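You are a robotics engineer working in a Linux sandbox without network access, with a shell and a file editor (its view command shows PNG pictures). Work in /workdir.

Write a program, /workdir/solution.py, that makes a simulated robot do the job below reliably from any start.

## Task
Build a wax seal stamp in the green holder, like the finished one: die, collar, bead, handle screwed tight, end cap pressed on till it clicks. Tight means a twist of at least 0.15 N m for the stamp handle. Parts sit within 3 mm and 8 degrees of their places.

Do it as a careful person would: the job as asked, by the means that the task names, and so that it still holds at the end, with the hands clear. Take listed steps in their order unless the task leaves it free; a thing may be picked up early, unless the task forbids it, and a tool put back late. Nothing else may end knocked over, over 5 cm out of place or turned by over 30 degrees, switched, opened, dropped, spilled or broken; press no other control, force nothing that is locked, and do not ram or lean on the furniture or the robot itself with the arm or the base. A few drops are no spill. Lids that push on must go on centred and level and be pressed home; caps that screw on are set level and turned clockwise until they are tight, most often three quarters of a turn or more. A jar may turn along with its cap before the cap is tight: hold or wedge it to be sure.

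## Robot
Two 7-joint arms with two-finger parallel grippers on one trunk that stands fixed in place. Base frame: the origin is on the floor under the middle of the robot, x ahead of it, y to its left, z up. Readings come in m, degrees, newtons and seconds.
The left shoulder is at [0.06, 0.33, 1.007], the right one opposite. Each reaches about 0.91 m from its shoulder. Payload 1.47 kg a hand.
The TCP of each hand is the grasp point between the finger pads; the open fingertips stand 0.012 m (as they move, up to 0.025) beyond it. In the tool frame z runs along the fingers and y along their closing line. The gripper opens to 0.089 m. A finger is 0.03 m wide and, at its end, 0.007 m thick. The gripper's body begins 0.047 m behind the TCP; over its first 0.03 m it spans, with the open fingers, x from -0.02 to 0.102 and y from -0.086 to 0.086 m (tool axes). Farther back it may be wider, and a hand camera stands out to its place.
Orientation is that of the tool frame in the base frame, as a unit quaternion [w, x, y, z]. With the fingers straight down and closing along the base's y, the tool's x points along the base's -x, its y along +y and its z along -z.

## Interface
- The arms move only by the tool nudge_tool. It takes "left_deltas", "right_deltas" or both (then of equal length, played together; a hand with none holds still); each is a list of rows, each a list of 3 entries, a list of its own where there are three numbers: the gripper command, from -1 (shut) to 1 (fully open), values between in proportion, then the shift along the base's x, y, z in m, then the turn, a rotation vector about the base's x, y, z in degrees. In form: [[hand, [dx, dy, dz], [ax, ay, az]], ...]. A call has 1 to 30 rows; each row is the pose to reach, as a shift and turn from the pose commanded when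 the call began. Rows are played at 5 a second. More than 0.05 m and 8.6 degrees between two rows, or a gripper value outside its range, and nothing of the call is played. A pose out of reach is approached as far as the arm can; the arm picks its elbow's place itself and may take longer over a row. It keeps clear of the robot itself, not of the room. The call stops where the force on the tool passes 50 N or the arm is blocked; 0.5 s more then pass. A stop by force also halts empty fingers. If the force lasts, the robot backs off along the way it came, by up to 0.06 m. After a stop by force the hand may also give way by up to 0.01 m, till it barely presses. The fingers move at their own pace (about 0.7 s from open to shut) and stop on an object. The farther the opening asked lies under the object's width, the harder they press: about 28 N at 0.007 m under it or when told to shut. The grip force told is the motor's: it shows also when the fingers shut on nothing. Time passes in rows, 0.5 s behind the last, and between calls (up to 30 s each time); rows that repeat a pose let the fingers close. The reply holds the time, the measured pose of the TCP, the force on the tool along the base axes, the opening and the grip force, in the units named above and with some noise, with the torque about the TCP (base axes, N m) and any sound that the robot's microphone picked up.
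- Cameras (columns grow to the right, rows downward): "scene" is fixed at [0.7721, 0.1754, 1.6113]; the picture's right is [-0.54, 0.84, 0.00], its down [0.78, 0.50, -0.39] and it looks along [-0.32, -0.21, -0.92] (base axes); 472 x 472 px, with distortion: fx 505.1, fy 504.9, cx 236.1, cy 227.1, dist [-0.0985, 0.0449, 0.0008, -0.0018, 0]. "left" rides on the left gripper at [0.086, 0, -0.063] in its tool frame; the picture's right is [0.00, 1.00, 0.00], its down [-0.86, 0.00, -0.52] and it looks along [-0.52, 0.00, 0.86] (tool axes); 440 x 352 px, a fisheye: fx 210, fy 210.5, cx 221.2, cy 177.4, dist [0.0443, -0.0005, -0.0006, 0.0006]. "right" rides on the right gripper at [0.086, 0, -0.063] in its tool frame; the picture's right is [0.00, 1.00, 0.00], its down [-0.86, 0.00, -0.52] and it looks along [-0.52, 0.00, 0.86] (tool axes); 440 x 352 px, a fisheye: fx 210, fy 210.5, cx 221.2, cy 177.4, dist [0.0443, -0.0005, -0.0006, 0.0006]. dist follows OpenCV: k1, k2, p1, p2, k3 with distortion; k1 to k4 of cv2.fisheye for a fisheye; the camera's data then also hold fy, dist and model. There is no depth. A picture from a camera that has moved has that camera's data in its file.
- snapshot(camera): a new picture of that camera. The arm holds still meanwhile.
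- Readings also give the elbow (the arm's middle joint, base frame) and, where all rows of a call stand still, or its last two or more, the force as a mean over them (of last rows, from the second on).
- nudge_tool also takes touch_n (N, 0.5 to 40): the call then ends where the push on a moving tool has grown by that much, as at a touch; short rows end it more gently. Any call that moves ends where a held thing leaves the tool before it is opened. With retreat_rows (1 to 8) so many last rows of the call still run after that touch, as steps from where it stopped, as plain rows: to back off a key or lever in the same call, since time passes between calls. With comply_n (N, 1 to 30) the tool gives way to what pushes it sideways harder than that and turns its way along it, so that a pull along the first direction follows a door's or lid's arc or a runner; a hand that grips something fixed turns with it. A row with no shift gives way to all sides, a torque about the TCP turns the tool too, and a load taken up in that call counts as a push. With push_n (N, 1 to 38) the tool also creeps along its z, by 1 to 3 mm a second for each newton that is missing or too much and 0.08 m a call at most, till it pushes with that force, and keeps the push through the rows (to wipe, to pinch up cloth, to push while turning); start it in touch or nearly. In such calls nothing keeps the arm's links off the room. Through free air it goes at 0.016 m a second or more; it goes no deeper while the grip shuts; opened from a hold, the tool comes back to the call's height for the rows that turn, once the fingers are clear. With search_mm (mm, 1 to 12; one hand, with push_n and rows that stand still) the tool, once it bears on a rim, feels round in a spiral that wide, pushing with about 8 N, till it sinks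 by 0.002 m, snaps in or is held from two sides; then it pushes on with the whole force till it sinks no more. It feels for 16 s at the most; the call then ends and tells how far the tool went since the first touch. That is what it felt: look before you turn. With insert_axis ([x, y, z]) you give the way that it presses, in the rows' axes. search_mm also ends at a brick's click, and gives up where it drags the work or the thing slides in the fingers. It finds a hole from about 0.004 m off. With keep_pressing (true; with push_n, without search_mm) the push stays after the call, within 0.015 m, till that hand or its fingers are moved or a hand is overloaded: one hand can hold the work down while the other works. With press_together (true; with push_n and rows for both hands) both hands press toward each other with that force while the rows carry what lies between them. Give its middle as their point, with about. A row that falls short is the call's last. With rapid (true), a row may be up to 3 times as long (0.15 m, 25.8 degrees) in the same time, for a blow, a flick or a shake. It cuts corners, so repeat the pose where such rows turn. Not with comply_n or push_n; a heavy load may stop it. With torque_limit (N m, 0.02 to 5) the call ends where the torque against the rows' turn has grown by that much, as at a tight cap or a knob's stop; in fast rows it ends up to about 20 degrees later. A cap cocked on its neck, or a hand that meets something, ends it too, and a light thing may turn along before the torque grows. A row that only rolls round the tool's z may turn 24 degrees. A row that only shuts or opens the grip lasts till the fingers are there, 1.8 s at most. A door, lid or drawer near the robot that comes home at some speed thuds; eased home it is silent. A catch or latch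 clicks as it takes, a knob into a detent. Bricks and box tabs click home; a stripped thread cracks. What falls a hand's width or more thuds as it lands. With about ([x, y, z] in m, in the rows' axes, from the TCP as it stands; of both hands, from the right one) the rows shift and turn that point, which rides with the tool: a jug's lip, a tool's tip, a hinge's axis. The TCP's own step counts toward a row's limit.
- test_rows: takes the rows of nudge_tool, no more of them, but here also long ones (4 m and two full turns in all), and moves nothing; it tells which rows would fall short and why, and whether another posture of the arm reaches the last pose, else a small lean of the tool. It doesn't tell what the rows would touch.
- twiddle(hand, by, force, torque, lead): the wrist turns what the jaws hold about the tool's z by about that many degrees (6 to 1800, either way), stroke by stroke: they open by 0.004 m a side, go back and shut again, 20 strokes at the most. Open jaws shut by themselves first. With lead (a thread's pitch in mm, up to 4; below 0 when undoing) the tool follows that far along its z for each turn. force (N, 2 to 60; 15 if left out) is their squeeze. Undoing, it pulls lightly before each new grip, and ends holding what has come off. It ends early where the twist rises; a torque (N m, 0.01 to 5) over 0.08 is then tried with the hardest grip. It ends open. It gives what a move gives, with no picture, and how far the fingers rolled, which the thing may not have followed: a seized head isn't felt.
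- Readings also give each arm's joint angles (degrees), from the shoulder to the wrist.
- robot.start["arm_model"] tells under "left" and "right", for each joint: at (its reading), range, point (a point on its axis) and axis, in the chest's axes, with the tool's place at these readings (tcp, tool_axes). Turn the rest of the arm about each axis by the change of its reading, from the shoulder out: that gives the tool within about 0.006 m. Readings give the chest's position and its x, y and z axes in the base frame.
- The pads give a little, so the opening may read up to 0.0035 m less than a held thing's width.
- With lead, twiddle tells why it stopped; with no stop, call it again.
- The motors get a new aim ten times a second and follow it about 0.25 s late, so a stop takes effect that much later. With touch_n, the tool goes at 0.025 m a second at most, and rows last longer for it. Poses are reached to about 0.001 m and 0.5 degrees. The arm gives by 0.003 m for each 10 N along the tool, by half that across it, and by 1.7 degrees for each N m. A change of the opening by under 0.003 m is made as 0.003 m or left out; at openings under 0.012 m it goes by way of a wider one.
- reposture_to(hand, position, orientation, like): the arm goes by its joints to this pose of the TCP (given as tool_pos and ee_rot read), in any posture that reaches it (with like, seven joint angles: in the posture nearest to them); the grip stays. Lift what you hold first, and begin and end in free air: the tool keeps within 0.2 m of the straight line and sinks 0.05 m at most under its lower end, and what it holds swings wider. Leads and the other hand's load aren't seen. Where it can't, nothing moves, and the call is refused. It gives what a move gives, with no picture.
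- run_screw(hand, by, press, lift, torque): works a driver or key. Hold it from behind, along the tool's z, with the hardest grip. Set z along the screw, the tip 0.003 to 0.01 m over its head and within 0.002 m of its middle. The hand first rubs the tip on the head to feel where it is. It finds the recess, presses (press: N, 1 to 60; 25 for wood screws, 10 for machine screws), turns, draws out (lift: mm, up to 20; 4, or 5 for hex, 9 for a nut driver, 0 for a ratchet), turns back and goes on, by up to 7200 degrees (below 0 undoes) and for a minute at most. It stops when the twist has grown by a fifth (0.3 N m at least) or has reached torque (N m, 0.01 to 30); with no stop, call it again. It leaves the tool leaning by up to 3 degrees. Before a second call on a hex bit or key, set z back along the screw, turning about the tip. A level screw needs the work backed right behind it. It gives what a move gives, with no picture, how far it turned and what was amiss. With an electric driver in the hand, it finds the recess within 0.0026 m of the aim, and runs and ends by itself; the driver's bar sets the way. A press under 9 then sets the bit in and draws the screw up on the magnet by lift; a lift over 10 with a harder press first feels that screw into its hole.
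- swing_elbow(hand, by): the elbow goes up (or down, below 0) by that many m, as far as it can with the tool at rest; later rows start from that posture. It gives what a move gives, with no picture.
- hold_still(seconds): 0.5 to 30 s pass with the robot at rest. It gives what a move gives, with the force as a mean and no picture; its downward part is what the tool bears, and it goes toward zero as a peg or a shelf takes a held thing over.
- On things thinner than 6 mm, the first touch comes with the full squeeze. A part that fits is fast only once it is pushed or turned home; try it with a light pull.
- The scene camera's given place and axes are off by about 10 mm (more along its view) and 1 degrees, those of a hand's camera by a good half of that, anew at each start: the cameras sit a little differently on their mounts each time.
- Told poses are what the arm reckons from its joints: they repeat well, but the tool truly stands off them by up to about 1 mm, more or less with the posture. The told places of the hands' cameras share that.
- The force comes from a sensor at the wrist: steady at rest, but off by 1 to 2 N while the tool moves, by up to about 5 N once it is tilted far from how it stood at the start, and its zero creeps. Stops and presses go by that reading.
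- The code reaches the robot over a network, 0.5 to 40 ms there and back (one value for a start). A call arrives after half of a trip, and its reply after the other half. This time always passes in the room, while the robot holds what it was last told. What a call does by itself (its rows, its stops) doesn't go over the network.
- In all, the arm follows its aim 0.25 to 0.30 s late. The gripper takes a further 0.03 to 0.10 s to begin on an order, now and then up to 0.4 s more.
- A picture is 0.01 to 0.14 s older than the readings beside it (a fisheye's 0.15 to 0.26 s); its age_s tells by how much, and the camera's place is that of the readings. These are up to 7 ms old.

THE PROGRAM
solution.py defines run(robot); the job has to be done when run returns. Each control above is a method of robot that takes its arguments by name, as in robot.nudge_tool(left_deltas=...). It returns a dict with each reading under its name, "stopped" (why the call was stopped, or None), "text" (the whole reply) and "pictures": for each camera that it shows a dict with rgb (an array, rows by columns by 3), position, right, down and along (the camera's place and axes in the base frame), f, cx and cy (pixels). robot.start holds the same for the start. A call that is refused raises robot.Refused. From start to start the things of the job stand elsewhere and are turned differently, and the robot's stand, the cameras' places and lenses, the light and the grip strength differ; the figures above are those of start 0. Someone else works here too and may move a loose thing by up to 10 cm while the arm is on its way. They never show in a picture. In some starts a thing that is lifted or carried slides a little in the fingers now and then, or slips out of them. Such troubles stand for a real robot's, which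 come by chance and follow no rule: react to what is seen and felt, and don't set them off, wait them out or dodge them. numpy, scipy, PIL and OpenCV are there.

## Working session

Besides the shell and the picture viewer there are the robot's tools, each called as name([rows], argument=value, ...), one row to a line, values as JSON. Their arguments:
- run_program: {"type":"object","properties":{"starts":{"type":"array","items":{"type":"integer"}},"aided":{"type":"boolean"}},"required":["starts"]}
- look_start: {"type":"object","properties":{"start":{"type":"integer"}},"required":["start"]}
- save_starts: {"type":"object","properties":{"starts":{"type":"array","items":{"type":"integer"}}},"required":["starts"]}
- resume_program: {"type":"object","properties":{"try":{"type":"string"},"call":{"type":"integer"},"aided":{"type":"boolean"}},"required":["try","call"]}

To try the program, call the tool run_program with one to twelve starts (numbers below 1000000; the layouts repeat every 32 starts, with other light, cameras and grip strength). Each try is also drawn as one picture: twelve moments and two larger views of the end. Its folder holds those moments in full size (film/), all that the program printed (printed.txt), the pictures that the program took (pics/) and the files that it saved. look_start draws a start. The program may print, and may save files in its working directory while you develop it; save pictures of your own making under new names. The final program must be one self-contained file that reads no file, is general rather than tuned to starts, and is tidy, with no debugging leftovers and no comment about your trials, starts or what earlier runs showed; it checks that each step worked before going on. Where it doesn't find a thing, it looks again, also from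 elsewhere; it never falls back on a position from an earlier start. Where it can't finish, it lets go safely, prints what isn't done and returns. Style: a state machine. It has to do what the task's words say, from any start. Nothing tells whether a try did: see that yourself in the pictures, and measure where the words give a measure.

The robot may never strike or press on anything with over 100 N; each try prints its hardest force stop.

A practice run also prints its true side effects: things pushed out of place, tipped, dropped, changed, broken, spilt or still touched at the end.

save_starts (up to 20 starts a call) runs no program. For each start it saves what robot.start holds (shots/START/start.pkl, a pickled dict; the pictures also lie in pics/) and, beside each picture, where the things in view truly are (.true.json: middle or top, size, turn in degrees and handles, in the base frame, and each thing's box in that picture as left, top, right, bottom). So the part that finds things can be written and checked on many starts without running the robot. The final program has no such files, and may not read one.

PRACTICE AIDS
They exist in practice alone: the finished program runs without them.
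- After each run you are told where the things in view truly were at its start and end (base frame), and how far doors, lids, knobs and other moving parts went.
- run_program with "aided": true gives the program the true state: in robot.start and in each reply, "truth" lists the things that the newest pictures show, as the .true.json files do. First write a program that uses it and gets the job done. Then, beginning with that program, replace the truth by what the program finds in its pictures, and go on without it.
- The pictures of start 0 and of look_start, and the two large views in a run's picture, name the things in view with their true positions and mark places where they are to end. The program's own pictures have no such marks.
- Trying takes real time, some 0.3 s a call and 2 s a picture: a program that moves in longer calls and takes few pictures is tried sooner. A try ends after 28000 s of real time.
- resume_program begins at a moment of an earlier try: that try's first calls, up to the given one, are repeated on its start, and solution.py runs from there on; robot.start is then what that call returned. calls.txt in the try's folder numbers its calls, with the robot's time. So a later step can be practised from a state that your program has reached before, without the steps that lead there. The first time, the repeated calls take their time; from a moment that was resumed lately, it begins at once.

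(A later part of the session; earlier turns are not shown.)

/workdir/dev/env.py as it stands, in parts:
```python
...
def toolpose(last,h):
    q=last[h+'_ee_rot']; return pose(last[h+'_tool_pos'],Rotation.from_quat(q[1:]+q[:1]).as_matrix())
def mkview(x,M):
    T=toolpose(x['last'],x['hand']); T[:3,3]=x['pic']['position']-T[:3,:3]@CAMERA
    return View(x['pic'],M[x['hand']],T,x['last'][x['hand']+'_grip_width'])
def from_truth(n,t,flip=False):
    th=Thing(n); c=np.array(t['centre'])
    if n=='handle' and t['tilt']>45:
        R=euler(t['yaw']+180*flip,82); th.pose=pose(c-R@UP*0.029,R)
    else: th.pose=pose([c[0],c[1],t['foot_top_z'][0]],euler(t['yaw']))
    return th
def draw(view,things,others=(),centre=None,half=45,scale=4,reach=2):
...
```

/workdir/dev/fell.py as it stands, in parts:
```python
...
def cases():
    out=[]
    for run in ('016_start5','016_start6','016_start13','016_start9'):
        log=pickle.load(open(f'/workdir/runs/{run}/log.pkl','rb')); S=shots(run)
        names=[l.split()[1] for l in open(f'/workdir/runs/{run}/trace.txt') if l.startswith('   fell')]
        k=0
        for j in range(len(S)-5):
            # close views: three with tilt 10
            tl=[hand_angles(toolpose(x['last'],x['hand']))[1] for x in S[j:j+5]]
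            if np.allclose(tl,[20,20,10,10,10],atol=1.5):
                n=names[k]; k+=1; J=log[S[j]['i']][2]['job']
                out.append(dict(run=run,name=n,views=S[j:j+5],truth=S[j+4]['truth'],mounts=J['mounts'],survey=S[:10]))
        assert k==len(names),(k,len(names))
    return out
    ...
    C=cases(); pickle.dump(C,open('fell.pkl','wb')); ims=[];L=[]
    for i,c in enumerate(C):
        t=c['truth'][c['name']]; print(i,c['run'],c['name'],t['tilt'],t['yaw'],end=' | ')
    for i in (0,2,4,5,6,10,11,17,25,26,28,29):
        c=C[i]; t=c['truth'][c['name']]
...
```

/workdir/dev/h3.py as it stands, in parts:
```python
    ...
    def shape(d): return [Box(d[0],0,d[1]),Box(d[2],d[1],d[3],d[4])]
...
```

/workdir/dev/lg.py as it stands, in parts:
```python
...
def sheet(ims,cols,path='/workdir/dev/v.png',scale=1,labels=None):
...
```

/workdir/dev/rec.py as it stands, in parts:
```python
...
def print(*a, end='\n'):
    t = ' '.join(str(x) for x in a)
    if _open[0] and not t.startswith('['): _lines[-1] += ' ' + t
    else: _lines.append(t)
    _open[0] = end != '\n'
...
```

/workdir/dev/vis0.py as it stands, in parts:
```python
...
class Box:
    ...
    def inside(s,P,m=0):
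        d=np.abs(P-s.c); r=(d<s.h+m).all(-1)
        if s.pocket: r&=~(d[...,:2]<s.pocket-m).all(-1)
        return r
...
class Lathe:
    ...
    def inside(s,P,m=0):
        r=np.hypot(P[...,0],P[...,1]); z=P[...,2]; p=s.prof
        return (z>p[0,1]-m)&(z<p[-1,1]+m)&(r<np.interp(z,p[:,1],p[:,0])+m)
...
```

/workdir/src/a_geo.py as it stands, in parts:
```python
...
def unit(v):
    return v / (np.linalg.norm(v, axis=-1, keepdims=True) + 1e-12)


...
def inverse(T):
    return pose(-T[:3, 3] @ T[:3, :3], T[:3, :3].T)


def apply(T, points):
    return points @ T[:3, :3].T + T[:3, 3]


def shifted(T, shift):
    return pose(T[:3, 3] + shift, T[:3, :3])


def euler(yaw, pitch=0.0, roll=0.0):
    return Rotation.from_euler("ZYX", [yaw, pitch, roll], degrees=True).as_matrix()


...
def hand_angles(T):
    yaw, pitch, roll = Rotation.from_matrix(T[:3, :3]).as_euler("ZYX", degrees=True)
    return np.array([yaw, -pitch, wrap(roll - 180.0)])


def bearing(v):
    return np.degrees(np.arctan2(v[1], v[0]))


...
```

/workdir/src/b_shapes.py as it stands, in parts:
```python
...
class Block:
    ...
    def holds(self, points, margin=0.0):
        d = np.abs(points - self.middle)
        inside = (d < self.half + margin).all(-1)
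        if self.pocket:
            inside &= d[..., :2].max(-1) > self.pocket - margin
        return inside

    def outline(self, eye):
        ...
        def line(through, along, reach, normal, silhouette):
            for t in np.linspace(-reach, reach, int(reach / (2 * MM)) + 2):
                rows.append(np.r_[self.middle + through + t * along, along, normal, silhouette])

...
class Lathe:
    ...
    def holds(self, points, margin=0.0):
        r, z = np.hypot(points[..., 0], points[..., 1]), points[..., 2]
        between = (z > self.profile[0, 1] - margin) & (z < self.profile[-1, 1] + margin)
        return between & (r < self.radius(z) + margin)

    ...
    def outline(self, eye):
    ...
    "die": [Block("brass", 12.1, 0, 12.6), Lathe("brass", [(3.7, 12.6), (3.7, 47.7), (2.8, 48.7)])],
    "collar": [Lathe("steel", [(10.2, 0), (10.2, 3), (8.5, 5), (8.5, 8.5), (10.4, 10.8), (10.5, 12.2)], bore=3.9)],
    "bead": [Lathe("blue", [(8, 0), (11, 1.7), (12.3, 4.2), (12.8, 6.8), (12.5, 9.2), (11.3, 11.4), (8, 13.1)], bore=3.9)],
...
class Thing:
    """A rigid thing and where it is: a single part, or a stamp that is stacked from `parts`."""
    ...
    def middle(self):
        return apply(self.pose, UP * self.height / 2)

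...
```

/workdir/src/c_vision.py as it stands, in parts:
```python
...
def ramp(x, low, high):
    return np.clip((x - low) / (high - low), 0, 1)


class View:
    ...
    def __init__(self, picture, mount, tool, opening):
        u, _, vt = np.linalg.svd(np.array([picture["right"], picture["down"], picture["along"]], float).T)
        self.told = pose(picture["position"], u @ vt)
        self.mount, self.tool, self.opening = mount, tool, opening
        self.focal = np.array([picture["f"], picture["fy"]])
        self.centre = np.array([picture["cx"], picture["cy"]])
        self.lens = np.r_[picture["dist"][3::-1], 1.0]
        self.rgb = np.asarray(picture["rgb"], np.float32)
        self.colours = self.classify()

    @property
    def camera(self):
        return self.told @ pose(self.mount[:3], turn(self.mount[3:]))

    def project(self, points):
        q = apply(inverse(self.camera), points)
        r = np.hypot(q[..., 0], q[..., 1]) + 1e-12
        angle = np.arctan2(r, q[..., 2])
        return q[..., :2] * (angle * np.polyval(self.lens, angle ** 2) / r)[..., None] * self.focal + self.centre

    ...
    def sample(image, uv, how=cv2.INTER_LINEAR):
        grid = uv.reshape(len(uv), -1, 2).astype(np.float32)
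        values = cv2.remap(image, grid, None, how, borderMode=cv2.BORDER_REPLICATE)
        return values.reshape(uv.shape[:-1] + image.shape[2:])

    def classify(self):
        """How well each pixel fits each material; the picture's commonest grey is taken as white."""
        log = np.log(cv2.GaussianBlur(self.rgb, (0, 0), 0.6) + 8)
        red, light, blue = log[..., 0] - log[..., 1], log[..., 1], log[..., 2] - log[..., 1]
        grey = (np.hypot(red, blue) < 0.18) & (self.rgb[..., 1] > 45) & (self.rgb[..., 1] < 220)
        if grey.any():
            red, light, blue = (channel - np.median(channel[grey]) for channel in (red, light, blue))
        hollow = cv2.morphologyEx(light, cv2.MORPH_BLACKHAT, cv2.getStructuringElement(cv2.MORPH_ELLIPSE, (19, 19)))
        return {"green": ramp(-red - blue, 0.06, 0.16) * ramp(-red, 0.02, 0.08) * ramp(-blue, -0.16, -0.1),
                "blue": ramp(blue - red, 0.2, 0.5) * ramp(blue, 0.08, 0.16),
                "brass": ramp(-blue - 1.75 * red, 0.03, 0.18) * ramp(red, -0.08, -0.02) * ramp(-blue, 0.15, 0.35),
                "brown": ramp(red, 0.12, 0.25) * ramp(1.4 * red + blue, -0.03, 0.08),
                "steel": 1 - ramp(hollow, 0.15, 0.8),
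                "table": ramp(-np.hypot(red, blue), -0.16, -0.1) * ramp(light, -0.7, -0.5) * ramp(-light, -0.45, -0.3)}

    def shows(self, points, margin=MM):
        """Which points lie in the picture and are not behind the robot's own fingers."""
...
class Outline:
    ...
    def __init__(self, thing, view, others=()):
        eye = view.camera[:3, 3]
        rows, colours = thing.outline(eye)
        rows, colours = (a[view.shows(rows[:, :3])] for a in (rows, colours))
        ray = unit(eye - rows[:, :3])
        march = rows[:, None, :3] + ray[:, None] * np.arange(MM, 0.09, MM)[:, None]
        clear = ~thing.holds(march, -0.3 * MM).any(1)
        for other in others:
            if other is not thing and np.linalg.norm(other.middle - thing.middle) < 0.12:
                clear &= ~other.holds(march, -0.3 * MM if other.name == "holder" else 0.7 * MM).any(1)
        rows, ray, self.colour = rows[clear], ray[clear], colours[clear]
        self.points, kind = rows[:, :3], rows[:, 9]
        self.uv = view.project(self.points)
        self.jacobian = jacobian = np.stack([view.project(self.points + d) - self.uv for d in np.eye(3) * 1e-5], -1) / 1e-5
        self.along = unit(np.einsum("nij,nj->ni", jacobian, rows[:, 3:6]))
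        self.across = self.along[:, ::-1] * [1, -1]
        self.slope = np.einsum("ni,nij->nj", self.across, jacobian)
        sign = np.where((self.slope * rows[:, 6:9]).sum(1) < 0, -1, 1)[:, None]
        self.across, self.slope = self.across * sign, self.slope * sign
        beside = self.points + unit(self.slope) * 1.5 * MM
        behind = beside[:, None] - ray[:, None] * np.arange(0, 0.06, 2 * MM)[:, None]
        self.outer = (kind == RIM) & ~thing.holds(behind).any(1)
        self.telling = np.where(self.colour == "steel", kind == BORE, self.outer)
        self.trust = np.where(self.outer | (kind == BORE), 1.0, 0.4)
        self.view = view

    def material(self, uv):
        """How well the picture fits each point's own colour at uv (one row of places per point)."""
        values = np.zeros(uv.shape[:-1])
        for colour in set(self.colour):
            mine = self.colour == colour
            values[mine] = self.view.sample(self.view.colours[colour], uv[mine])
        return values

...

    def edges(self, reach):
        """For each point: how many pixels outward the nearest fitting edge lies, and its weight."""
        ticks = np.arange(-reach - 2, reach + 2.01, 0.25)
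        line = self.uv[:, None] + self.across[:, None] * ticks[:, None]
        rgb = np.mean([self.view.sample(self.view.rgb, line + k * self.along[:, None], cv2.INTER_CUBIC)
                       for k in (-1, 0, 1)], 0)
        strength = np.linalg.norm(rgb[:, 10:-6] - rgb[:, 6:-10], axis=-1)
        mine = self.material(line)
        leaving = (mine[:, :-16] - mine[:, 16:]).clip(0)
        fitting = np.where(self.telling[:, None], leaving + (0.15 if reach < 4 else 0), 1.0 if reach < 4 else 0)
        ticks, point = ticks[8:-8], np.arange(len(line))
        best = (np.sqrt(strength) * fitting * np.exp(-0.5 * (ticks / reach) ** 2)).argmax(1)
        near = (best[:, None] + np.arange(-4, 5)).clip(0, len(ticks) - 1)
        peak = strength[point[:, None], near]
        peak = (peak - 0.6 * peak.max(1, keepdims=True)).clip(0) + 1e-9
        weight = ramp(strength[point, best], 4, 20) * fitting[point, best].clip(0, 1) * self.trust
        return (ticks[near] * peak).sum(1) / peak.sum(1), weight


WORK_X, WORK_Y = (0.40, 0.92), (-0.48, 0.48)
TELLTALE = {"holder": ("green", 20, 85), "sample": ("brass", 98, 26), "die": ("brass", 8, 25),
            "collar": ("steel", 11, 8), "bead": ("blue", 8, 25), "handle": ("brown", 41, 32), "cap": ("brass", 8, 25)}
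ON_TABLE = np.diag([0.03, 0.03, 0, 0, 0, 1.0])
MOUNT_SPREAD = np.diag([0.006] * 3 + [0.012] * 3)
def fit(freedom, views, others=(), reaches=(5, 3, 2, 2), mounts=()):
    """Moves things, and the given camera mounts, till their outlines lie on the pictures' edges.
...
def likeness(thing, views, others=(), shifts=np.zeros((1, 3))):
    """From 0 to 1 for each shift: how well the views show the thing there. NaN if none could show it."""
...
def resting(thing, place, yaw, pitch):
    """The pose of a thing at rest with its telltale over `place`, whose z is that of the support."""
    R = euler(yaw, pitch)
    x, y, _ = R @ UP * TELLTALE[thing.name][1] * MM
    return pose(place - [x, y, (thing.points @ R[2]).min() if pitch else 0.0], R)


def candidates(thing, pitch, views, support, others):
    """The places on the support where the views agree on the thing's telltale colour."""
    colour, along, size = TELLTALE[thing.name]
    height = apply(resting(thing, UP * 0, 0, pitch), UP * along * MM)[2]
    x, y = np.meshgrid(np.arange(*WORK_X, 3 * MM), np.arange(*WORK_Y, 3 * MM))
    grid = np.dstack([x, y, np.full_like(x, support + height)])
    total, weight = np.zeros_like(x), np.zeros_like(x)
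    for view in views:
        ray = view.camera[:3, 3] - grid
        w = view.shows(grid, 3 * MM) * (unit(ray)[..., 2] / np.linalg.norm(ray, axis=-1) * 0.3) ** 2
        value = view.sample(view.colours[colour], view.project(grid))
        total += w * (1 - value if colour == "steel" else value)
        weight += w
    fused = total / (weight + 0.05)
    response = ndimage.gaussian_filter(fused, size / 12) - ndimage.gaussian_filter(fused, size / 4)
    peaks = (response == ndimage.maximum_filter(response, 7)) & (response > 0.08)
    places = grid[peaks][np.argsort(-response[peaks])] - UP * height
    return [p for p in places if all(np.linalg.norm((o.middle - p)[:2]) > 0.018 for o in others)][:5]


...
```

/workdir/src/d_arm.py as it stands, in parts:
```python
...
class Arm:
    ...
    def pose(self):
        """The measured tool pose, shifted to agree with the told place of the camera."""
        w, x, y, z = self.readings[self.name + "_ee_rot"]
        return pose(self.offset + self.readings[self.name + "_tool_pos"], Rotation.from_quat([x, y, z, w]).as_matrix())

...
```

View /workdir/dev/v.png

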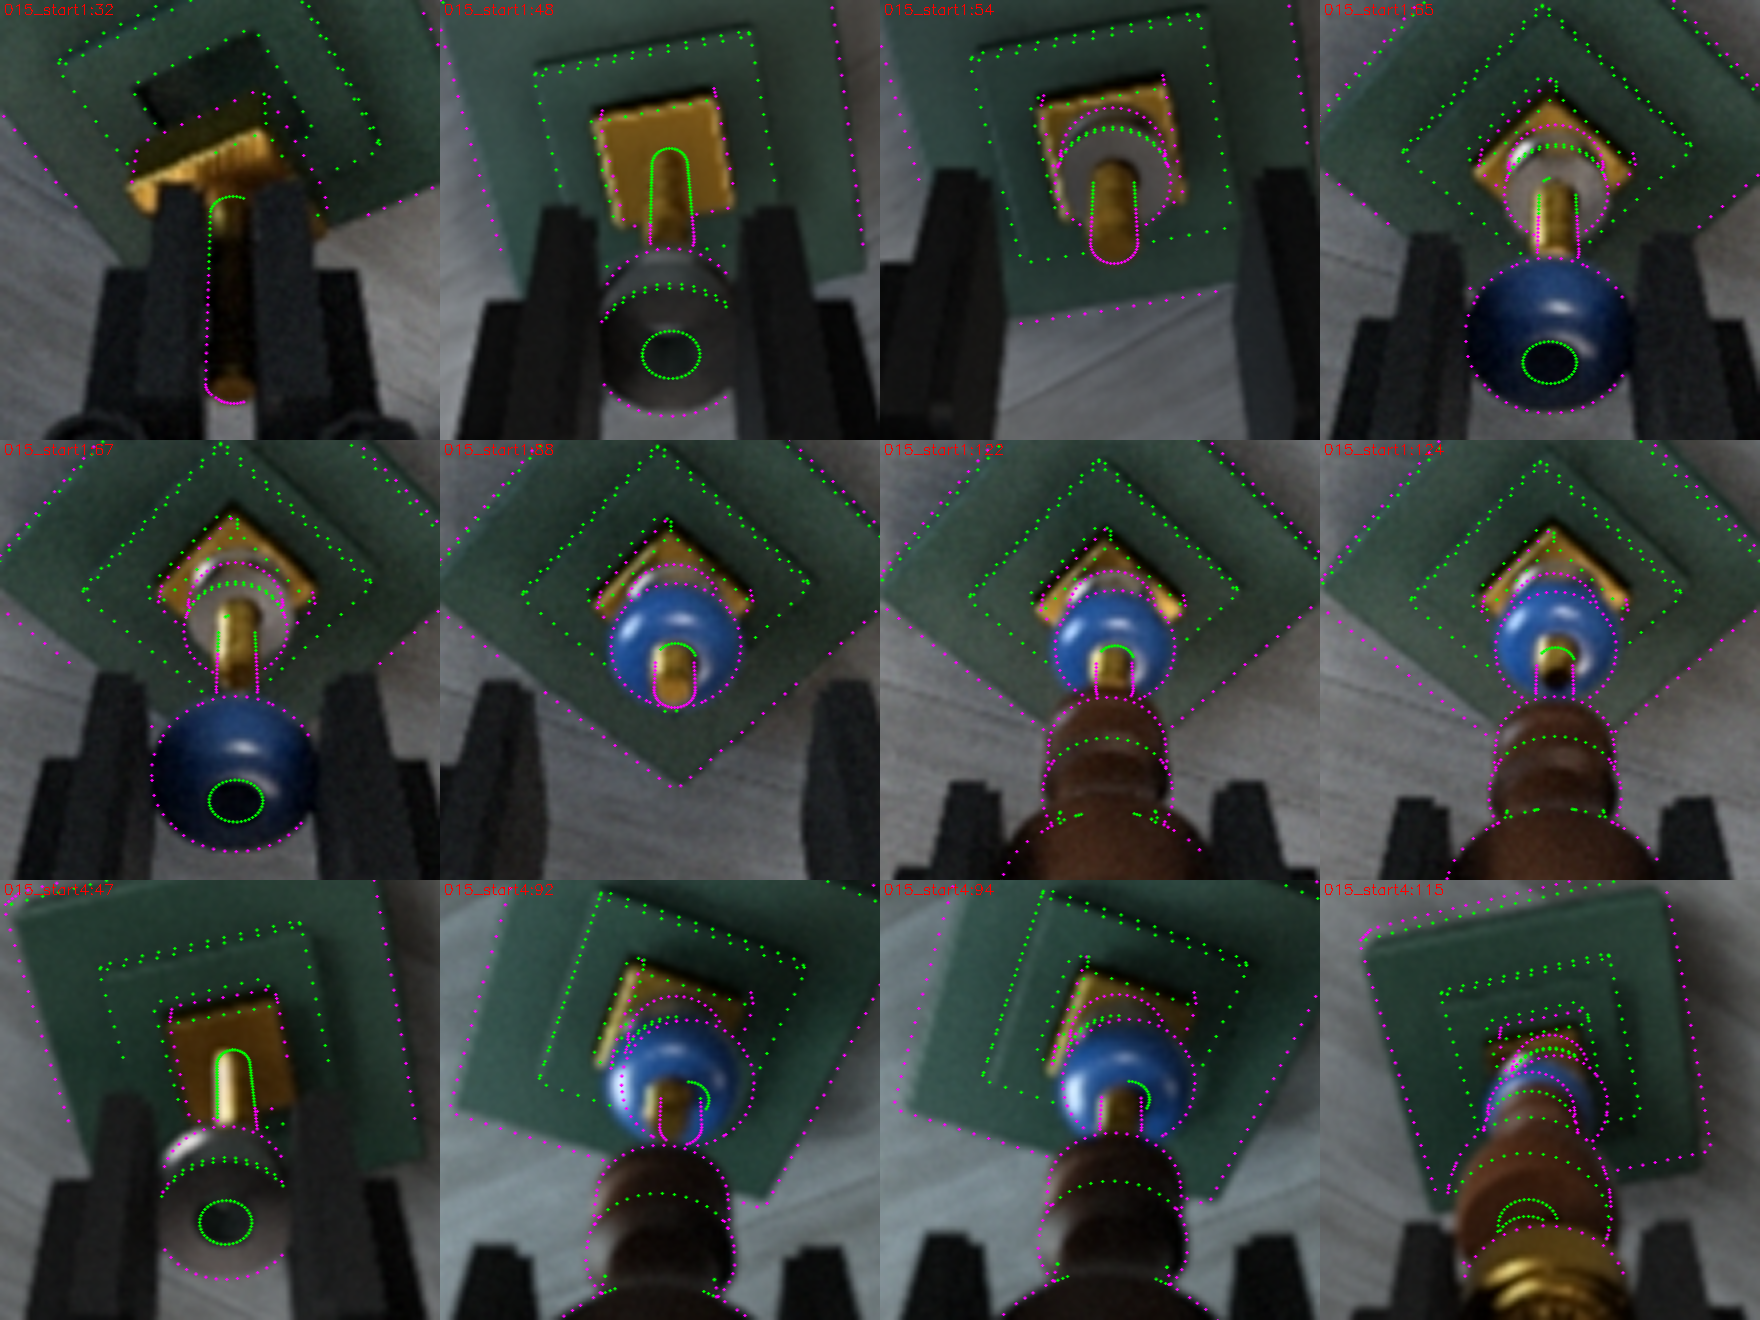

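```bash
cd /workdir/dev; sed -i 's/range(len(S)-5)/range(len(S)-4)/' fell.py; rm v.png; python3 fell.py
```

```text
Traceback (most recent call last):
  File "/workdir/dev/fell.py", line 18, in <module>
    C=cases(); pickle.dump(C,open('fell.pkl','wb')); ims=[];L=[]
  File "/workdir/dev/fell.py", line 15, in cases
    assert k==len(names),(k,len(names))
           ^^^^^^^^^^^^^
AssertionError: (3, 4)
```

```bash
cd /workdir/dev; python3 - <<'E'
s=open('fell.py').read()
s=s.replace("if np.allclose(tl,[20,20,10,10,10],atol=1.5):","if j>=10 and [log[x['i']][2]['job']['state'] for x in S[j-1:j+5]]==['search']*6 and abs(tl[0]-20)<3 and abs(tl[1]-20)<3 and abs(hand_angles(toolpose(S[j-1]['last'],S[j-1]['hand']))[1])>40:")
s=s.replace("assert k==len(names),(k,len(names))","print(run,k,len(names))")
open('fell.py','w').write(s)
E
python3 fell.py
```

```text
016_start5 4 4
016_start6 4 4
016_start13 20 20
016_start9 4 4
0 016_start5 collar 90 88.0 | 1 016_start5 bead 0 166.0 | 2 016_start5 cap 90 -32.0 | 3 016_start5 die 0 -69.0 | 4 016_start6 collar 180 161.0 | 5 016_start6 bead 180 12.0 | 6 016_start6 cap 90 -54.0 | 7 016_start6 die 0 165.0 | 8 016_start13 collar 180 -60.0 | 9 016_start13 bead 0 -77.0 | 10 016_start13 cap 90 58.0 | 11 016_start13 collar 90 34.0 | 12 016_start13 bead 0 -48.0 | 13 016_start13 collar 90 177.0 | 14 016_start13 bead 180 -133.0 | 15 016_start13 collar 90 -168.0 | 16 016_start13 bead 0 -44.0 | 17 016_start13 collar 90 12.0 | 18 016_start13 bead 90 -43.0 | 19 016_start13 collar 90 162.0 | 20 016_start13 bead 90 13.0 | 21 016_start13 collar 90 12.0 | 22 016_start13 bead 90 6.0 | 23 016_start13 collar 90 12.0 | 24 016_start13 cap 180 168.0 | 25 016_start13 collar 90 3.0 | 26 016_start13 cap 0 70.0 | 27 016_start13 die 104 -48.0 | 28 016_start9 collar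 0 30.0 | 29 016_start9 bead 180 72.0 | 30 016_start9 cap 0 -150.0 | 31 016_start9 die 0 44.0 | 
```

```bash
cd /workdir/dev; sed -i 's/for i in (0,2,4,5,6,10,11,17,25,26,28,29)/for i in (0,11,17,4,8,28,2,6,10,24,26,27,18,20,5)/; s/for i,c in enumerate(C):/for i,c in enumerate([]):/' fell.py; python3 fell.py >/dev/null
```

```text
(no output)
```

View /workdir/dev/v.png

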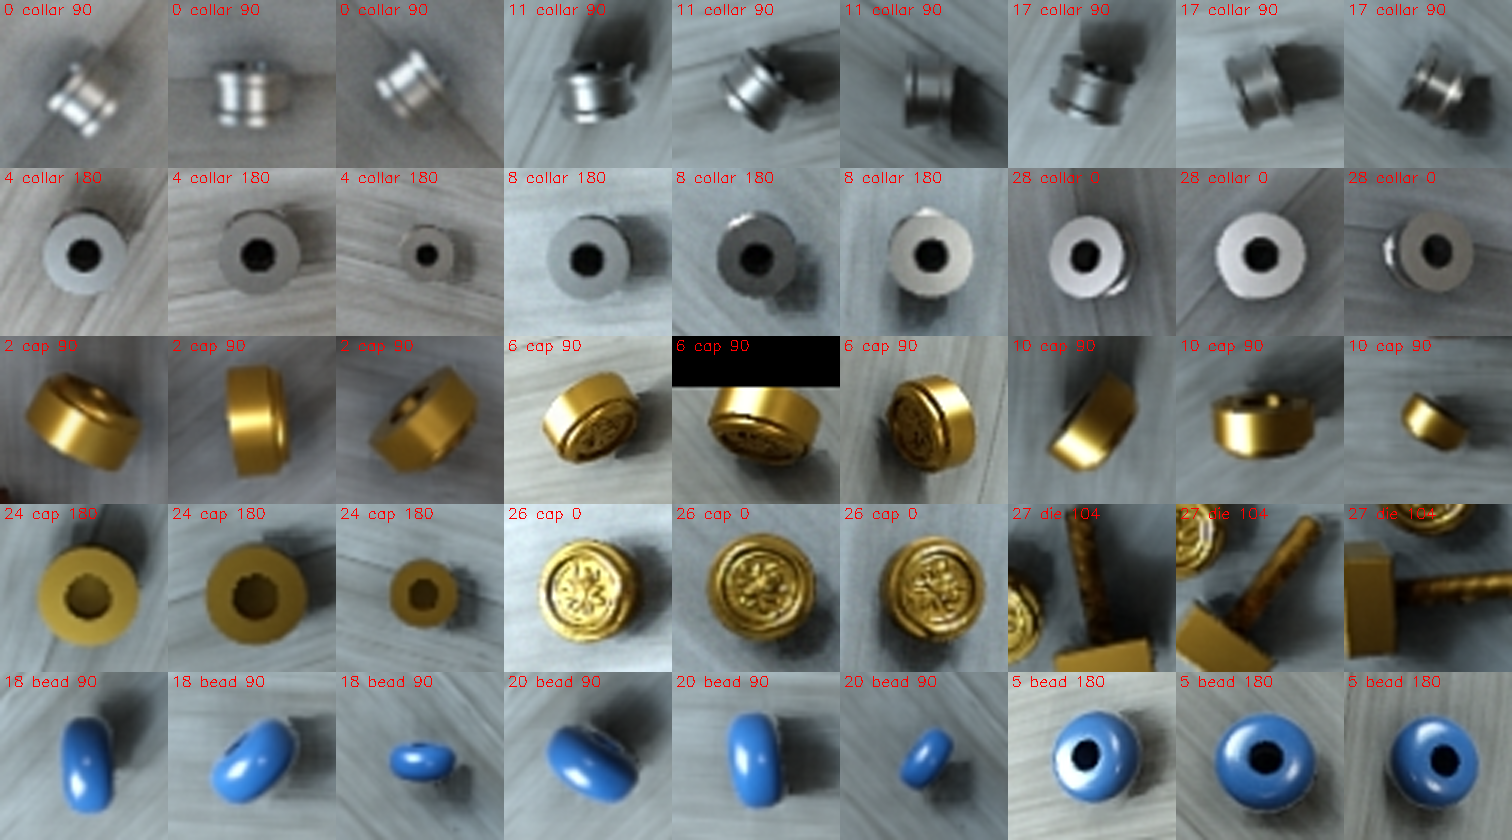

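```bash
cd /workdir; python3 - <<'E'
p='src/c_vision.py'; s=open(p).read()
s=s.replace('''        self.colours = self.classify()
''','''        self.log = np.log(cv2.GaussianBlur(self.rgb, (0, 0), 0.6) + 8)
        self.colours = self.classify()
''')
a=s.index('        log = np.log(cv2.GaussianBlur'); b=s.index('        grey = ')
s=s[:a]+'''        light = self.log[..., 1]
        red, blue = self.log[..., 0] - light, self.log[..., 2] - light
'''+s[b:]
s=s.replace('''        hollow = cv2.morphologyEx(light, cv2.MORPH_BLACKHAT, cv2.getStructuringElement(cv2.MORPH_ELLIPSE, (19, 19)))
''','''        busy = cv2.morphologyEx(light, cv2.MORPH_GRADIENT, np.ones((3, 3)))
        tint = ndimage.maximum_filter(np.hypot(red, blue), 3)
''')
s=s.replace('''"steel": 1 - ramp(hollow, 0.15, 0.8),''','''"steel": ramp(busy, 0.12, 0.5) * ramp(-tint, -0.4, -0.25),''')
s=s.replace('''        self.telling = np.where(self.colour == "steel", kind == BORE, self.outer)
''','''        self.telling = self.outer | ((self.colour == "steel") & (kind == BORE))
''')
a=s.index('    def material(self, uv)'); b=s.index('    def edges(self, reach)')
s=s[:a]+'''    def border(self, inside, outside):
        """How much each point's material ends between two places of the picture (one row of places per point).

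        Steel has no colour of its own, so any step in brightness counts for it.
        """
        values = np.zeros(inside.shape[:-1])
        for colour in set(self.colour):
            mine = self.colour == colour
            image = self.view.log[..., 1] if colour == "steel" else self.view.colours[colour]
            step = self.view.sample(image, inside[mine]) - self.view.sample(image, outside[mine])
            values[mine] = ramp(np.abs(step), 0.05, 0.25) if colour == "steel" else step
        return values

    def contrast(self, shifts, spread):
        """For each shift of the thing: how well the picture shows a border all along its outline."""
        uv = self.uv[:, None] + np.einsum("nij,kj->nki", self.jacobian, shifts)
        pixels = np.where(self.colour == "steel", 1.0, (np.linalg.norm(self.slope, axis=1) * spread).clip(1.5))
        step = (self.across * pixels[:, None])[:, None]
        return self.border(uv - step, uv + step)[self.telling].mean(0)

'''+s[b:]
s=s.replace('''        mine = self.material(line)
        leaving = (mine[:, :-16] - mine[:, 16:]).clip(0)
''','''        leaving = self.border(line[:, :-16], line[:, 16:]).clip(0)
''')
s=s.replace('''WORK_X, WORK_Y = (0.40, 0.92), (-0.48, 0.48)
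''','''WORK_X, WORK_Y, CELL = (0.40, 0.92), (-0.6, 0.6), 3 * MM
# For each thing: its telltale colour, the height on its axis where that shows, and the size of the patch, in mm.
''')
s=s.replace('"collar": ("steel", 11, 8)','"collar": ("steel", 9, 16)')
s=s.replace('''ON_TABLE = ''','''# The tilts of its axis at which each thing can come to rest.
PITCHES = {"holder": (0,), "sample": (0,), "die": (0, 90, 104), "collar": (0, 90), "bead": (0, 90), "handle": (82, 0),
           "cap": (0, 90)}
ON_TABLE = ''',1)
a=s.index('def candidates(')
s=s[:a]+'''class Table:
    """The table top as a grid of places, with each one's distance from the edge and the clutter."""

    def __init__(self, views, height):
        x, y = np.meshgrid(np.arange(*WORK_X, CELL), np.arange(*WORK_Y, CELL))
        self.height, self.grid = height, np.dstack([x, y, np.full_like(x, height)])
        seen = np.array([v.shows(self.grid, 3 * MM) for v in views])
        bare = np.array([v.sample(v.colours["table"], v.project(self.grid)) for v in views])
        top = ndimage.binary_fill_holes((bare * seen).sum(0) > 0.55 * seen.sum(0).clip(1))
        self.room = self.depth(top)
        self.usable = self.depth(ndimage.distance_transform_edt(~top) * CELL < 0.05) > 0.042

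    @staticmethod
    def depth(region):
        return ndimage.distance_transform_edt(np.pad(region, 1))[1:-1, 1:-1] * CELL

    def support(self, others):
        """The grid, raised where the holder stands on it."""
        grid = self.grid.copy()
        for holder in (t for t in others if t.name == "holder"):
            for (block, _), margin in zip(holder.solids, (0, 5 * MM)):
                under = np.abs(apply(inverse(holder.pose), grid)[..., :2]).max(-1) < block.half[0] + margin
                grid[under, 2] = self.height + block.middle[2] + block.half[2]
        return grid


def candidates(thing, pitch, views, table, others, region):
    """The places in a region of the table where the views agree on the thing's telltale colour."""
    colour, along, size = TELLTALE[thing.name]
    height = apply(resting(thing, UP * 0, 0, pitch), UP * along * MM)[2]
    grid = table.support(others) + UP * height
    total, weight = np.zeros((2,) + grid.shape[:2])
    for view in views:
        ray = view.camera[:3, 3] - grid
        w = view.shows(grid, 3 * MM) * (unit(ray)[..., 2] / np.linalg.norm(ray, axis=-1) * 0.3) ** 2
        total += w * view.sample(view.colours[colour], view.project(grid))
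        weight += w
    fused = total / (weight + 0.05)
    response = ndimage.gaussian_filter(fused, size / 12) - ndimage.gaussian_filter(fused, size / 4)
    peaks = (response == ndimage.maximum_filter(response, 7)) & (response > 0.05) & region
    places = grid[peaks][np.argsort(-response[peaks])]
    return [p - UP * height for p in places if not any(o.holds(p, 3 * MM) for o in others)][:4]


def engraving(cap, views):
    """Above 0 if the views show the engraving on the cap's top or a smooth underside, below 0 if the reverse."""
    angle = np.linspace(0, 2 * np.pi, 48)[:, None]
    ring = np.dstack([np.cos(angle), np.sin(angle), 0 * angle]) * np.arange(7.5, 11.1, 0.5)[:, None] * MM
    evidence = 0.0
    for view in views:
        for side, height in ((1, cap.height), (-1, 0.0)):
            points = apply(cap.pose, ring + UP * height)
            sight = view.camera[:3, 3] - points.mean((0, 1))
            facing, shown = side * unit(sight) @ cap.pose[:3, 2], view.shows(points)
            if facing > 0.2 and shown.mean() > 0.5:
                light = view.sample(view.log[..., 1], view.project(points))[shown]
                rough = np.median(np.abs(light - np.median(light)))
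                evidence += side * np.clip(rough - 0.06, -0.06, 0.06) * (facing / np.linalg.norm(sight)) ** 2
    return evidence


def find(name, views, table, others, near=None):
    """The best fitting pose of a thing at rest, anywhere or near a place: (likeness, thing), or (0, None)."""
    region = table.usable if near is None else np.linalg.norm((table.grid - near)[..., :2], axis=-1) < 0.04
    ticks = np.arange(-6, 7) * {"holder": 2.5, "collar": 1.0}.get(name, 1.3) * MM
    shifts = np.array([[x, y, 0] for x in ticks for y in ticks])
    best = (0.0, None)
    for pitch in PITCHES[name]:
        for place in candidates(Thing(name), pitch, views, table, others, region):
            close = sorted((v for v in views if v.shows(place[None] + UP * 0.01, 8 * MM)[0]),
                           key=lambda v: np.linalg.norm(v.camera[:3, 3] - place))[:5]
            thing, trials = Thing(name), []
            turns = (360 if thing.height > 0.02 else 180) if pitch else 90 if thing.square else 1
            for yaw in range(0, turns, 15):
                thing.pose = resting(thing, place, yaw, pitch)
                score = np.nan_to_num(likeness(thing, close[:3], others, shifts))
                trials.append((score.max(), yaw, shifted(thing.pose, shifts[score.argmax()])))
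            score, _, thing.pose = max(trials)
            if score > 0.15:
                fit({thing: ON_TABLE}, close, others, reaches=(2, 2, 2) if name == "collar" else (4, 3, 2))
                score = np.nan_to_num(likeness(thing, close, others)[0])
                best = max(best, (score, thing), key=lambda found: found[0])
    if name == "cap" and best[1] and engraving(best[1], views) < 0:
        best[1].pose = best[1].pose @ pose(UP * best[1].height, euler(0, 180))
    return best
'''
open(p,'w').write(s)
E
cat > dev/t10.py <<'E'
from env import *
C=pickle.load(open('fell.pkl','rb')); tabs={}
want=sys.argv[1].split(',')
for i,c in enumerate(C):
    n=c['name']; t=c['truth'][n]
    if n not in want or t['centre'][2]<0.7: continue
    if c['run'] not in tabs: tabs[c['run']]=Table([mkview(x,c['mounts']) for x in c['survey']],0.76)
    V=[mkview(x,c['mounts']) for x in c['views']]
    others=[from_truth(m,tt) for m,tt in c['truth'].items() if m in TELLTALE and m!=n and tt['centre'][2]>0.7]
    out='%2d %s %3d %4d'%(i,n,t['tilt'],t['yaw'])
    for vs,near in ((V[:2],None),(V[2:],np.array(t['centre']))):
        t0=time.time(); s,th=find(n,vs,tabs[c['run']],others,near)
        if th is None: out+=' | none'; continue
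        out+=' | %.2f err %5.1f tilt %3d yaw %4d %s %.1fs'%(s,np.linalg.norm((th.middle-t['centre'])[:2])*1e3,np.degrees(np.arccos(np.clip(th.pose[2,2],-1,1))),bearing(th.pose[:3,2]) if abs(th.pose[2,2])<.9 else 0,'%.2f'%engraving(th,vs) if n=='cap' else '',time.time()-t0)
    print(out)
E
cd dev; (python3 t10.py collar > a.txt &  python3 t10.py cap,bead,die > b.txt; wait); cat a.txt b.txt
```

```text
 0 collar  90   88 | 0.86 err 299.4 tilt  90 yaw    6  1.1s | 0.53 err   2.1 tilt  89 yaw    0  0.6s
 4 collar 180  161 | 0.83 err 315.4 tilt  90 yaw -157  0.7s | 0.72 err   1.5 tilt   0 yaw    0  0.6s
 8 collar 180  -60 | 0.81 err   0.9 tilt   0 yaw    0  0.9s | 0.77 err   0.6 tilt   0 yaw    0  0.6s
11 collar  90   34 | 0.80 err 313.6 tilt  89 yaw  140  0.8s | 0.74 err   0.6 tilt  90 yaw  125  0.6s
13 collar  90  177 | 0.84 err   0.6 tilt  89 yaw   88  0.7s | 0.75 err   0.8 tilt  89 yaw   86  0.6s
15 collar  90 -168 | 0.79 err   8.5 tilt  90 yaw  143  0.7s | 0.72 err   0.7 tilt  90 yaw  103  0.6s
17 collar  90   12 | 0.84 err   4.2 tilt  90 yaw   11  0.6s | 0.75 err   0.9 tilt  90 yaw  102  0.6s
19 collar  90  162 | 0.86 err   1.3 tilt  90 yaw   72  0.6s | 0.56 err  11.7 tilt  90 yaw   68  0.6s
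21 collar  90   12 | 0.78 err   8.3 tilt  90 yaw  145  0.7s | 0.70 err   1.2 tilt  90 yaw  103  0.6s
23 collar  90   12 | 0.83 err   5.2 tilt  90 yaw   14  0.7s | 0.77 err   1.0 tilt  90 yaw  102  0.6s
25 collar  90    3 | 0.77 err   3.9 tilt  89 yaw    0  0.9s | 0.68 err   1.5 tilt  89 yaw   93  0.6s
28 collar   0   30 | 0.90 err   0.8 tilt   0 yaw    0  0.7s | 0.87 err   0.9 tilt   0 yaw    0  0.7s
 1 bead   0  166 | 0.97 err   0.4 tilt   0 yaw    0  0.5s | 0.99 err   0.2 tilt   0 yaw    0  0.7s
 2 cap  90  -32 | 0.67 err   0.6 tilt  90 yaw -120 0.05 0.7s | 0.75 err   0.5 tilt  90 yaw   58 0.00 0.6s
 3 die   0  -69 | 0.95 err   0.8 tilt   0 yaw    0  3.9s | 0.96 err   1.0 tilt   0 yaw    0  2.1s
 5 bead 180   12 | 0.92 err   0.6 tilt   0 yaw    0  0.4s | 0.91 err   1.1 tilt   0 yaw    0  0.6s
 6 cap  90  -54 | 0.92 err 484.2 tilt  89 yaw    7 0.00 0.4s | 0.81 err   1.8 tilt  90 yaw -143 1.05 0.5s
 7 die   0  165 | 0.88 err   0.9 tilt   0 yaw    0  1.7s | 0.82 err   1.0 tilt   0 yaw    0  1.2s
 9 bead   0  -77 | 0.86 err   0.7 tilt   0 yaw    0  0.4s | 0.92 err   0.8 tilt   0 yaw    0  0.6s
10 cap  90   58 | 0.68 err   0.7 tilt  90 yaw  146 0.00 0.4s | 0.56 err   0.8 tilt  90 yaw  -30 0.11 0.6s
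12 bead   0  -48 | 0.74 err   1.7 tilt   0 yaw    0  0.4s | 0.79 err   0.7 tilt   0 yaw    0  0.6s
14 bead 180 -133 | 0.76 err   1.2 tilt   0 yaw    0  0.4s | 0.75 err   0.9 tilt   0 yaw    0  0.6s
16 bead   0  -44 | 0.86 err   0.9 tilt   0 yaw    0  0.4s | 0.88 err   1.0 tilt   0 yaw    0  0.6s
18 bead  90  -43 | 0.92 err   1.8 tilt  89 yaw   44  0.4s | 0.93 err   1.8 tilt  89 yaw   46  0.6s
20 bead  90   13 | 0.79 err   1.6 tilt  90 yaw   95  0.4s | 0.85 err   1.2 tilt  90 yaw  101  0.6s
22 bead  90    6 | 0.77 err   0.6 tilt  89 yaw   88  0.4s | 0.82 err   1.0 tilt  89 yaw   95  0.6s
24 cap 180  168 | 0.90 err   0.6 tilt 180 yaw    0 0.19 0.4s | 0.89 err   1.4 tilt   0 yaw    0 1.77 0.5s
26 cap   0   70 | 0.88 err   0.5 tilt   0 yaw    0 1.91 0.4s | 0.86 err   0.7 tilt   0 yaw    0 5.89 0.5s
27 die 104  -48 | 0.57 err   1.2 tilt 104 yaw  -49  2.0s | 0.59 err   1.5 tilt 104 yaw  -47  2.5s
29 bead 180   72 | 0.96 err   1.9 tilt   0 yaw    0  0.4s | 0.95 err   1.5 tilt   0 yaw    0  0.6s
31 die   0   44 | 0.93 err   0.7 tilt   0 yaw    0  1.4s | 0.91 err   0.6 tilt   0 yaw    0  1.5s
```

```bash
cd /workdir/dev; cat > t11.py <<'E'
from env import *
C=pickle.load(open('fell.pkl','rb')); tabs={}; ims=[];L=[]
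for i in (0,4,11,15,17,19,21):
    c=C[i]; n=c['name']; t=c['truth'][n]
    if c['run'] not in tabs: tabs[c['run']]=Table([mkview(x,c['mounts']) for x in c['survey']],0.76)
    V=[mkview(x,c['mounts']) for x in c['views']]
    others=[from_truth(m,tt) for m,tt in c['truth'].items() if m in TELLTALE and m!=n and tt['centre'][2]>0.7]
    vs,near=(V[:2],None) if i!=19 else (V[2:],np.array(t['centre']))
    s,th=find(n,vs,tabs[c['run']],others,near); print(i,th.middle)
    for v in vs[:2]: ims.append(draw(v,[th],half=27,scale=4)); L.append(i)
T=tabs['016_start13']; ims.append(cv2.resize((T.usable*100+(T.room>0)*100).astype(np.uint8).T[::-1,::-1],None,fx=.54,fy=.54)); L.append('13')
T=tabs['016_start5']; ims.append(cv2.resize((T.usable*100+(T.room>0)*100).astype(np.uint8).T[::-1,::-1],None,fx=.54,fy=.54)); L.append('5')
sheet(ims,8,labels=L)
E
python3 t11.py
```

```text
0 [ 0.62 -0.05  0.77]
4 [ 0.86 -0.01  0.77]
11 [0.81 0.01 0.77]
15 [0.56 0.25 0.77]
17 [0.54 0.25 0.77]
19 [0.54 0.28 0.77]
21 [0.57 0.25 0.77]
```

View /workdir/dev/v.png

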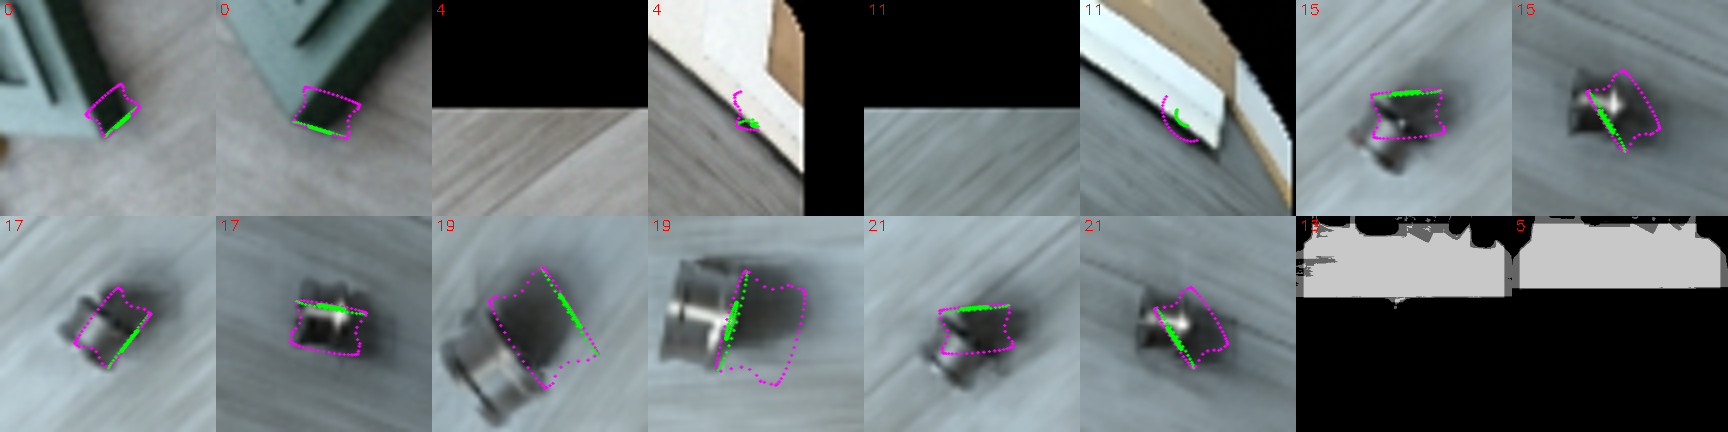

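```bash
cd /workdir/dev; cat > t11.py <<'E'
from env import *
C=pickle.load(open('fell.pkl','rb')); ims=[];L=[]
for i in (0,11,13,17,19,25):
    c=C[i]; t=c['truth']['collar']
    V=[mkview(x,c['mounts']) for x in c['views']][2:]
    th=Thing('collar'); R=euler(t['yaw']+90,90); th.pose=pose(np.array(t['centre'])-R@UP*.006,R)
    fit({th:ON_TABLE},V,(),(2,2,2))
    # rectify the plane through the axis
    a=np.arange(-14,14,.1)*MM; u,w=np.meshgrid(a,a); ax=th.pose[:3,2]; side=np.cross(UP,ax)
    for v in V[:2]:
        hz=np.sqrt((.0095**2-w**2).clip(0))
        P=th.middle+u[...,None]*ax+w[...,None]*side+hz[...,None]*UP
        im=v.sample(v.rgb,v.project(P),cv2.INTER_CUBIC)
        for k in range(-12,13,2): im[:6 if k%6 else 14,140+10*k]=(255,0,0); im[140+10*k,:6 if k%6 else 14]=(255,0,0)
        ims.append(im); L.append(i)
sheet(ims,6,labels=L)
E
python3 t11.py
```

```text
(no output)
```

View /workdir/dev/v.png

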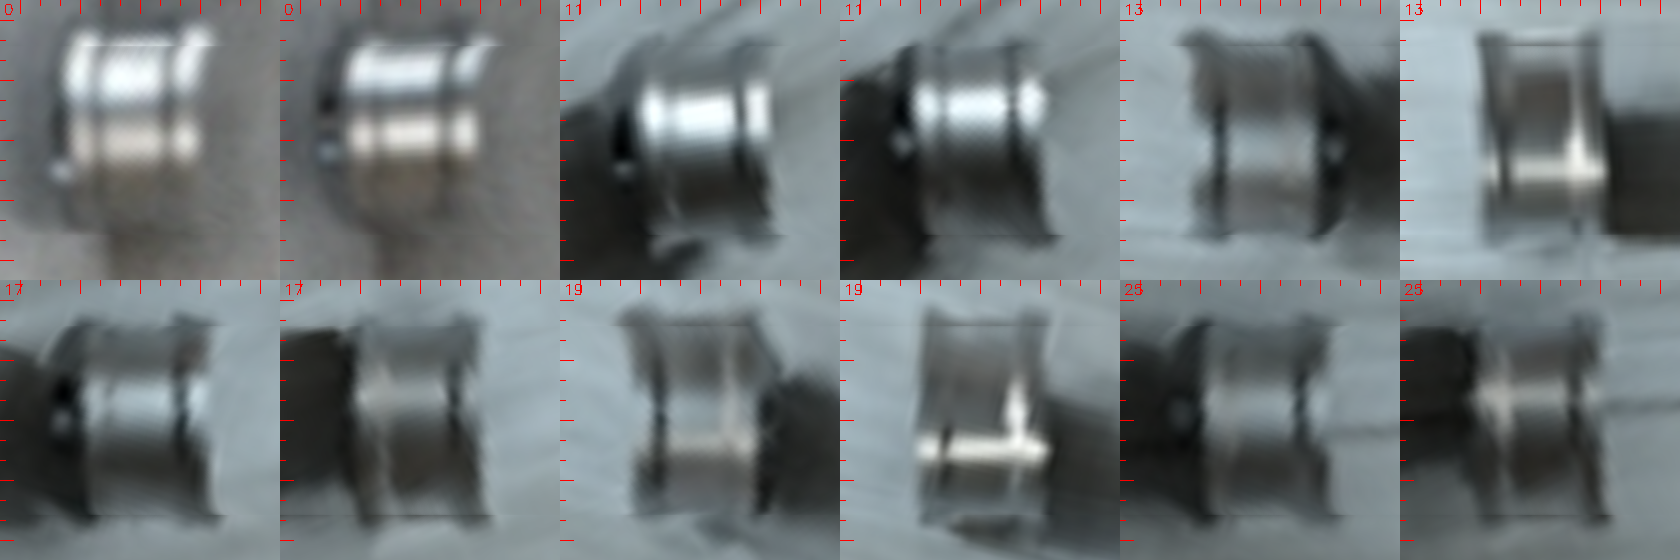

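```bash
cd /workdir; python3 - <<'E'
p='src/b_shapes.py'; s=open(p).read()
s=s.replace("[(10.2, 0), (10.2, 3), (8.5, 5), (8.5, 8.5), (10.4, 10.8), (10.5, 12.2)]","[(10.5, 0), (10.5, 1.8), (9.4, 2.9), (9.4, 9.2), (10.5, 10.3), (10.5, 12.1)]")
open(p,'w').write(s)
p='src/c_vision.py'; s=open(p).read()
a=s.index('        Steel has no colour'); b=s.index('    def contrast(self')
s=s[:a]+'''        Steel has no colour of its own, so any step in brightness counts for it that is sharper than a shadow's.
        """
        values = np.zeros(inside.shape[:-1])
        for colour in set(self.colour):
            mine = self.colour == colour
            image = self.view.log[..., 1] if colour == "steel" else self.view.colours[colour]
            a, b, c, d = (self.view.sample(image, inside[mine] * (1 - s) + outside[mine] * s) for s in (0, 1, 1.25, 2.25))
            values[mine] = ramp(np.abs(a - b) - np.abs(c - d), 0.03, 0.18) if colour == "steel" else a - b
        return values

'''+s[b:]
s=s.replace('''                light = view.sample(view.log[..., 1], view.project(points))[shown]
                rough = np.median(np.abs(light - np.median(light)))
                evidence += side * np.clip(rough - 0.06, -0.06, 0.06) * (facing / np.linalg.norm(sight)) ** 2
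''','''                light = view.sample(view.log[..., 1], view.project(points))
                rough = np.median(np.abs(light - ndimage.uniform_filter(light, (5, 8)))[shown])
                if DBG: print('      rough',side,round(facing,2),round(np.linalg.norm(sight),2),round(float(rough),3))
                evidence += side * np.clip(rough - 0.03, -0.03, 0.03) * (facing / np.linalg.norm(sight)) ** 2
''')
s=s.replace('''                score = np.nan_to_num(likeness(thing, close, others)[0])
''','''                score = np.nan_to_num(likeness(thing, close, others)[0])
                score *= not any(o.holds(apply(thing.pose, thing.points), -3 * MM).any() for o in others)
''')
s=s.replace('''                           key=lambda v: np.linalg.norm(v.camera[:3, 3] - place))[:5]
''','''                           key=lambda v: np.linalg.norm(v.camera[:3, 3] - place))[:5]
            if len(close) < 2:
                continue
''')
s+='DBG=False\n'
open(p,'w').write(s)
E
cd dev; sed -i 's/^want=/DBG=len(sys.argv)>2\nwant=/' t10.py; (python3 t10.py collar > a.txt &  python3 t10.py cap 1 > b.txt; wait); cat a.txt; grep -c . b.txt; awk '/rough/{printf "%s %s %s %s; ", $2,$3,$4,$5; next}{print ""; print}' b.txt
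```

```text
 0 collar  90   88 | 0.63 err 188.5 tilt  90 yaw   89  0.8s | 0.43 err   2.4 tilt  89 yaw    0  0.5s
 4 collar 180  161 | 0.79 err   1.9 tilt   0 yaw    0  0.4s | 0.71 err   1.4 tilt   0 yaw    0  0.6s
 8 collar 180  -60 | 0.82 err   0.9 tilt   0 yaw    0  0.7s | 0.74 err   0.5 tilt   0 yaw    0  0.6s
11 collar  90   34 | 0.32 err 252.9 tilt  89 yaw   42  0.6s | 0.58 err   0.6 tilt  90 yaw  125  0.6s
13 collar  90  177 | 0.75 err   0.6 tilt  89 yaw   87  0.4s | 0.66 err   0.7 tilt  89 yaw   86  0.6s
15 collar  90 -168 | 0.65 err   1.4 tilt  90 yaw  103  0.5s | 0.63 err   0.6 tilt  90 yaw  103  0.6s
17 collar  90   12 | 0.64 err   4.1 tilt  90 yaw   12  0.4s | 0.67 err   0.9 tilt  90 yaw  101  0.5s
19 collar  90  162 | 0.62 err   4.0 tilt  90 yaw  168  0.4s | 0.37 err   1.0 tilt   0 yaw    0  0.6s
21 collar  90   12 | 0.70 err   3.6 tilt  90 yaw    7  0.5s | 0.63 err   1.3 tilt  90 yaw  103  0.5s
23 collar  90   12 | 0.63 err   5.1 tilt  90 yaw   14  0.5s | 0.69 err   0.9 tilt  90 yaw  102  0.5s
25 collar  90    3 | 0.49 err   0.5 tilt   0 yaw    0  0.8s | 0.61 err   1.6 tilt  89 yaw   93  0.6s
28 collar   0   30 | 0.88 err   0.8 tilt   0 yaw    0  0.4s | 0.86 err   0.8 tilt   0 yaw    0  0.6s
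5

 2 cap  90  -32 | 0.67 err   0.6 tilt  90 yaw -120 0.00 0.5s | 0.75 err   0.5 tilt  90 yaw   58 0.00 0.5s

 6 cap  90  -54 | 0.85 err   1.5 tilt  90 yaw -142 0.01 0.3s | 0.81 err   1.8 tilt  90 yaw -143 0.48 0.5s

10 cap  90   58 | 0.68 err   0.7 tilt  90 yaw  146 0.00 0.3s | 0.56 err   0.8 tilt  90 yaw  -30 0.06 0.5s

24 cap 180  168 | 0.90 err   0.6 tilt 180 yaw    0 0.64 0.3s | 0.89 err   1.4 tilt 179 yaw    0 1.70 0.5s

26 cap   0   70 | 0.88 err   0.5 tilt   0 yaw    0 0.84 0.3s | 0.86 err   0.7 tilt   0 yaw    0 2.95 0.5s
```

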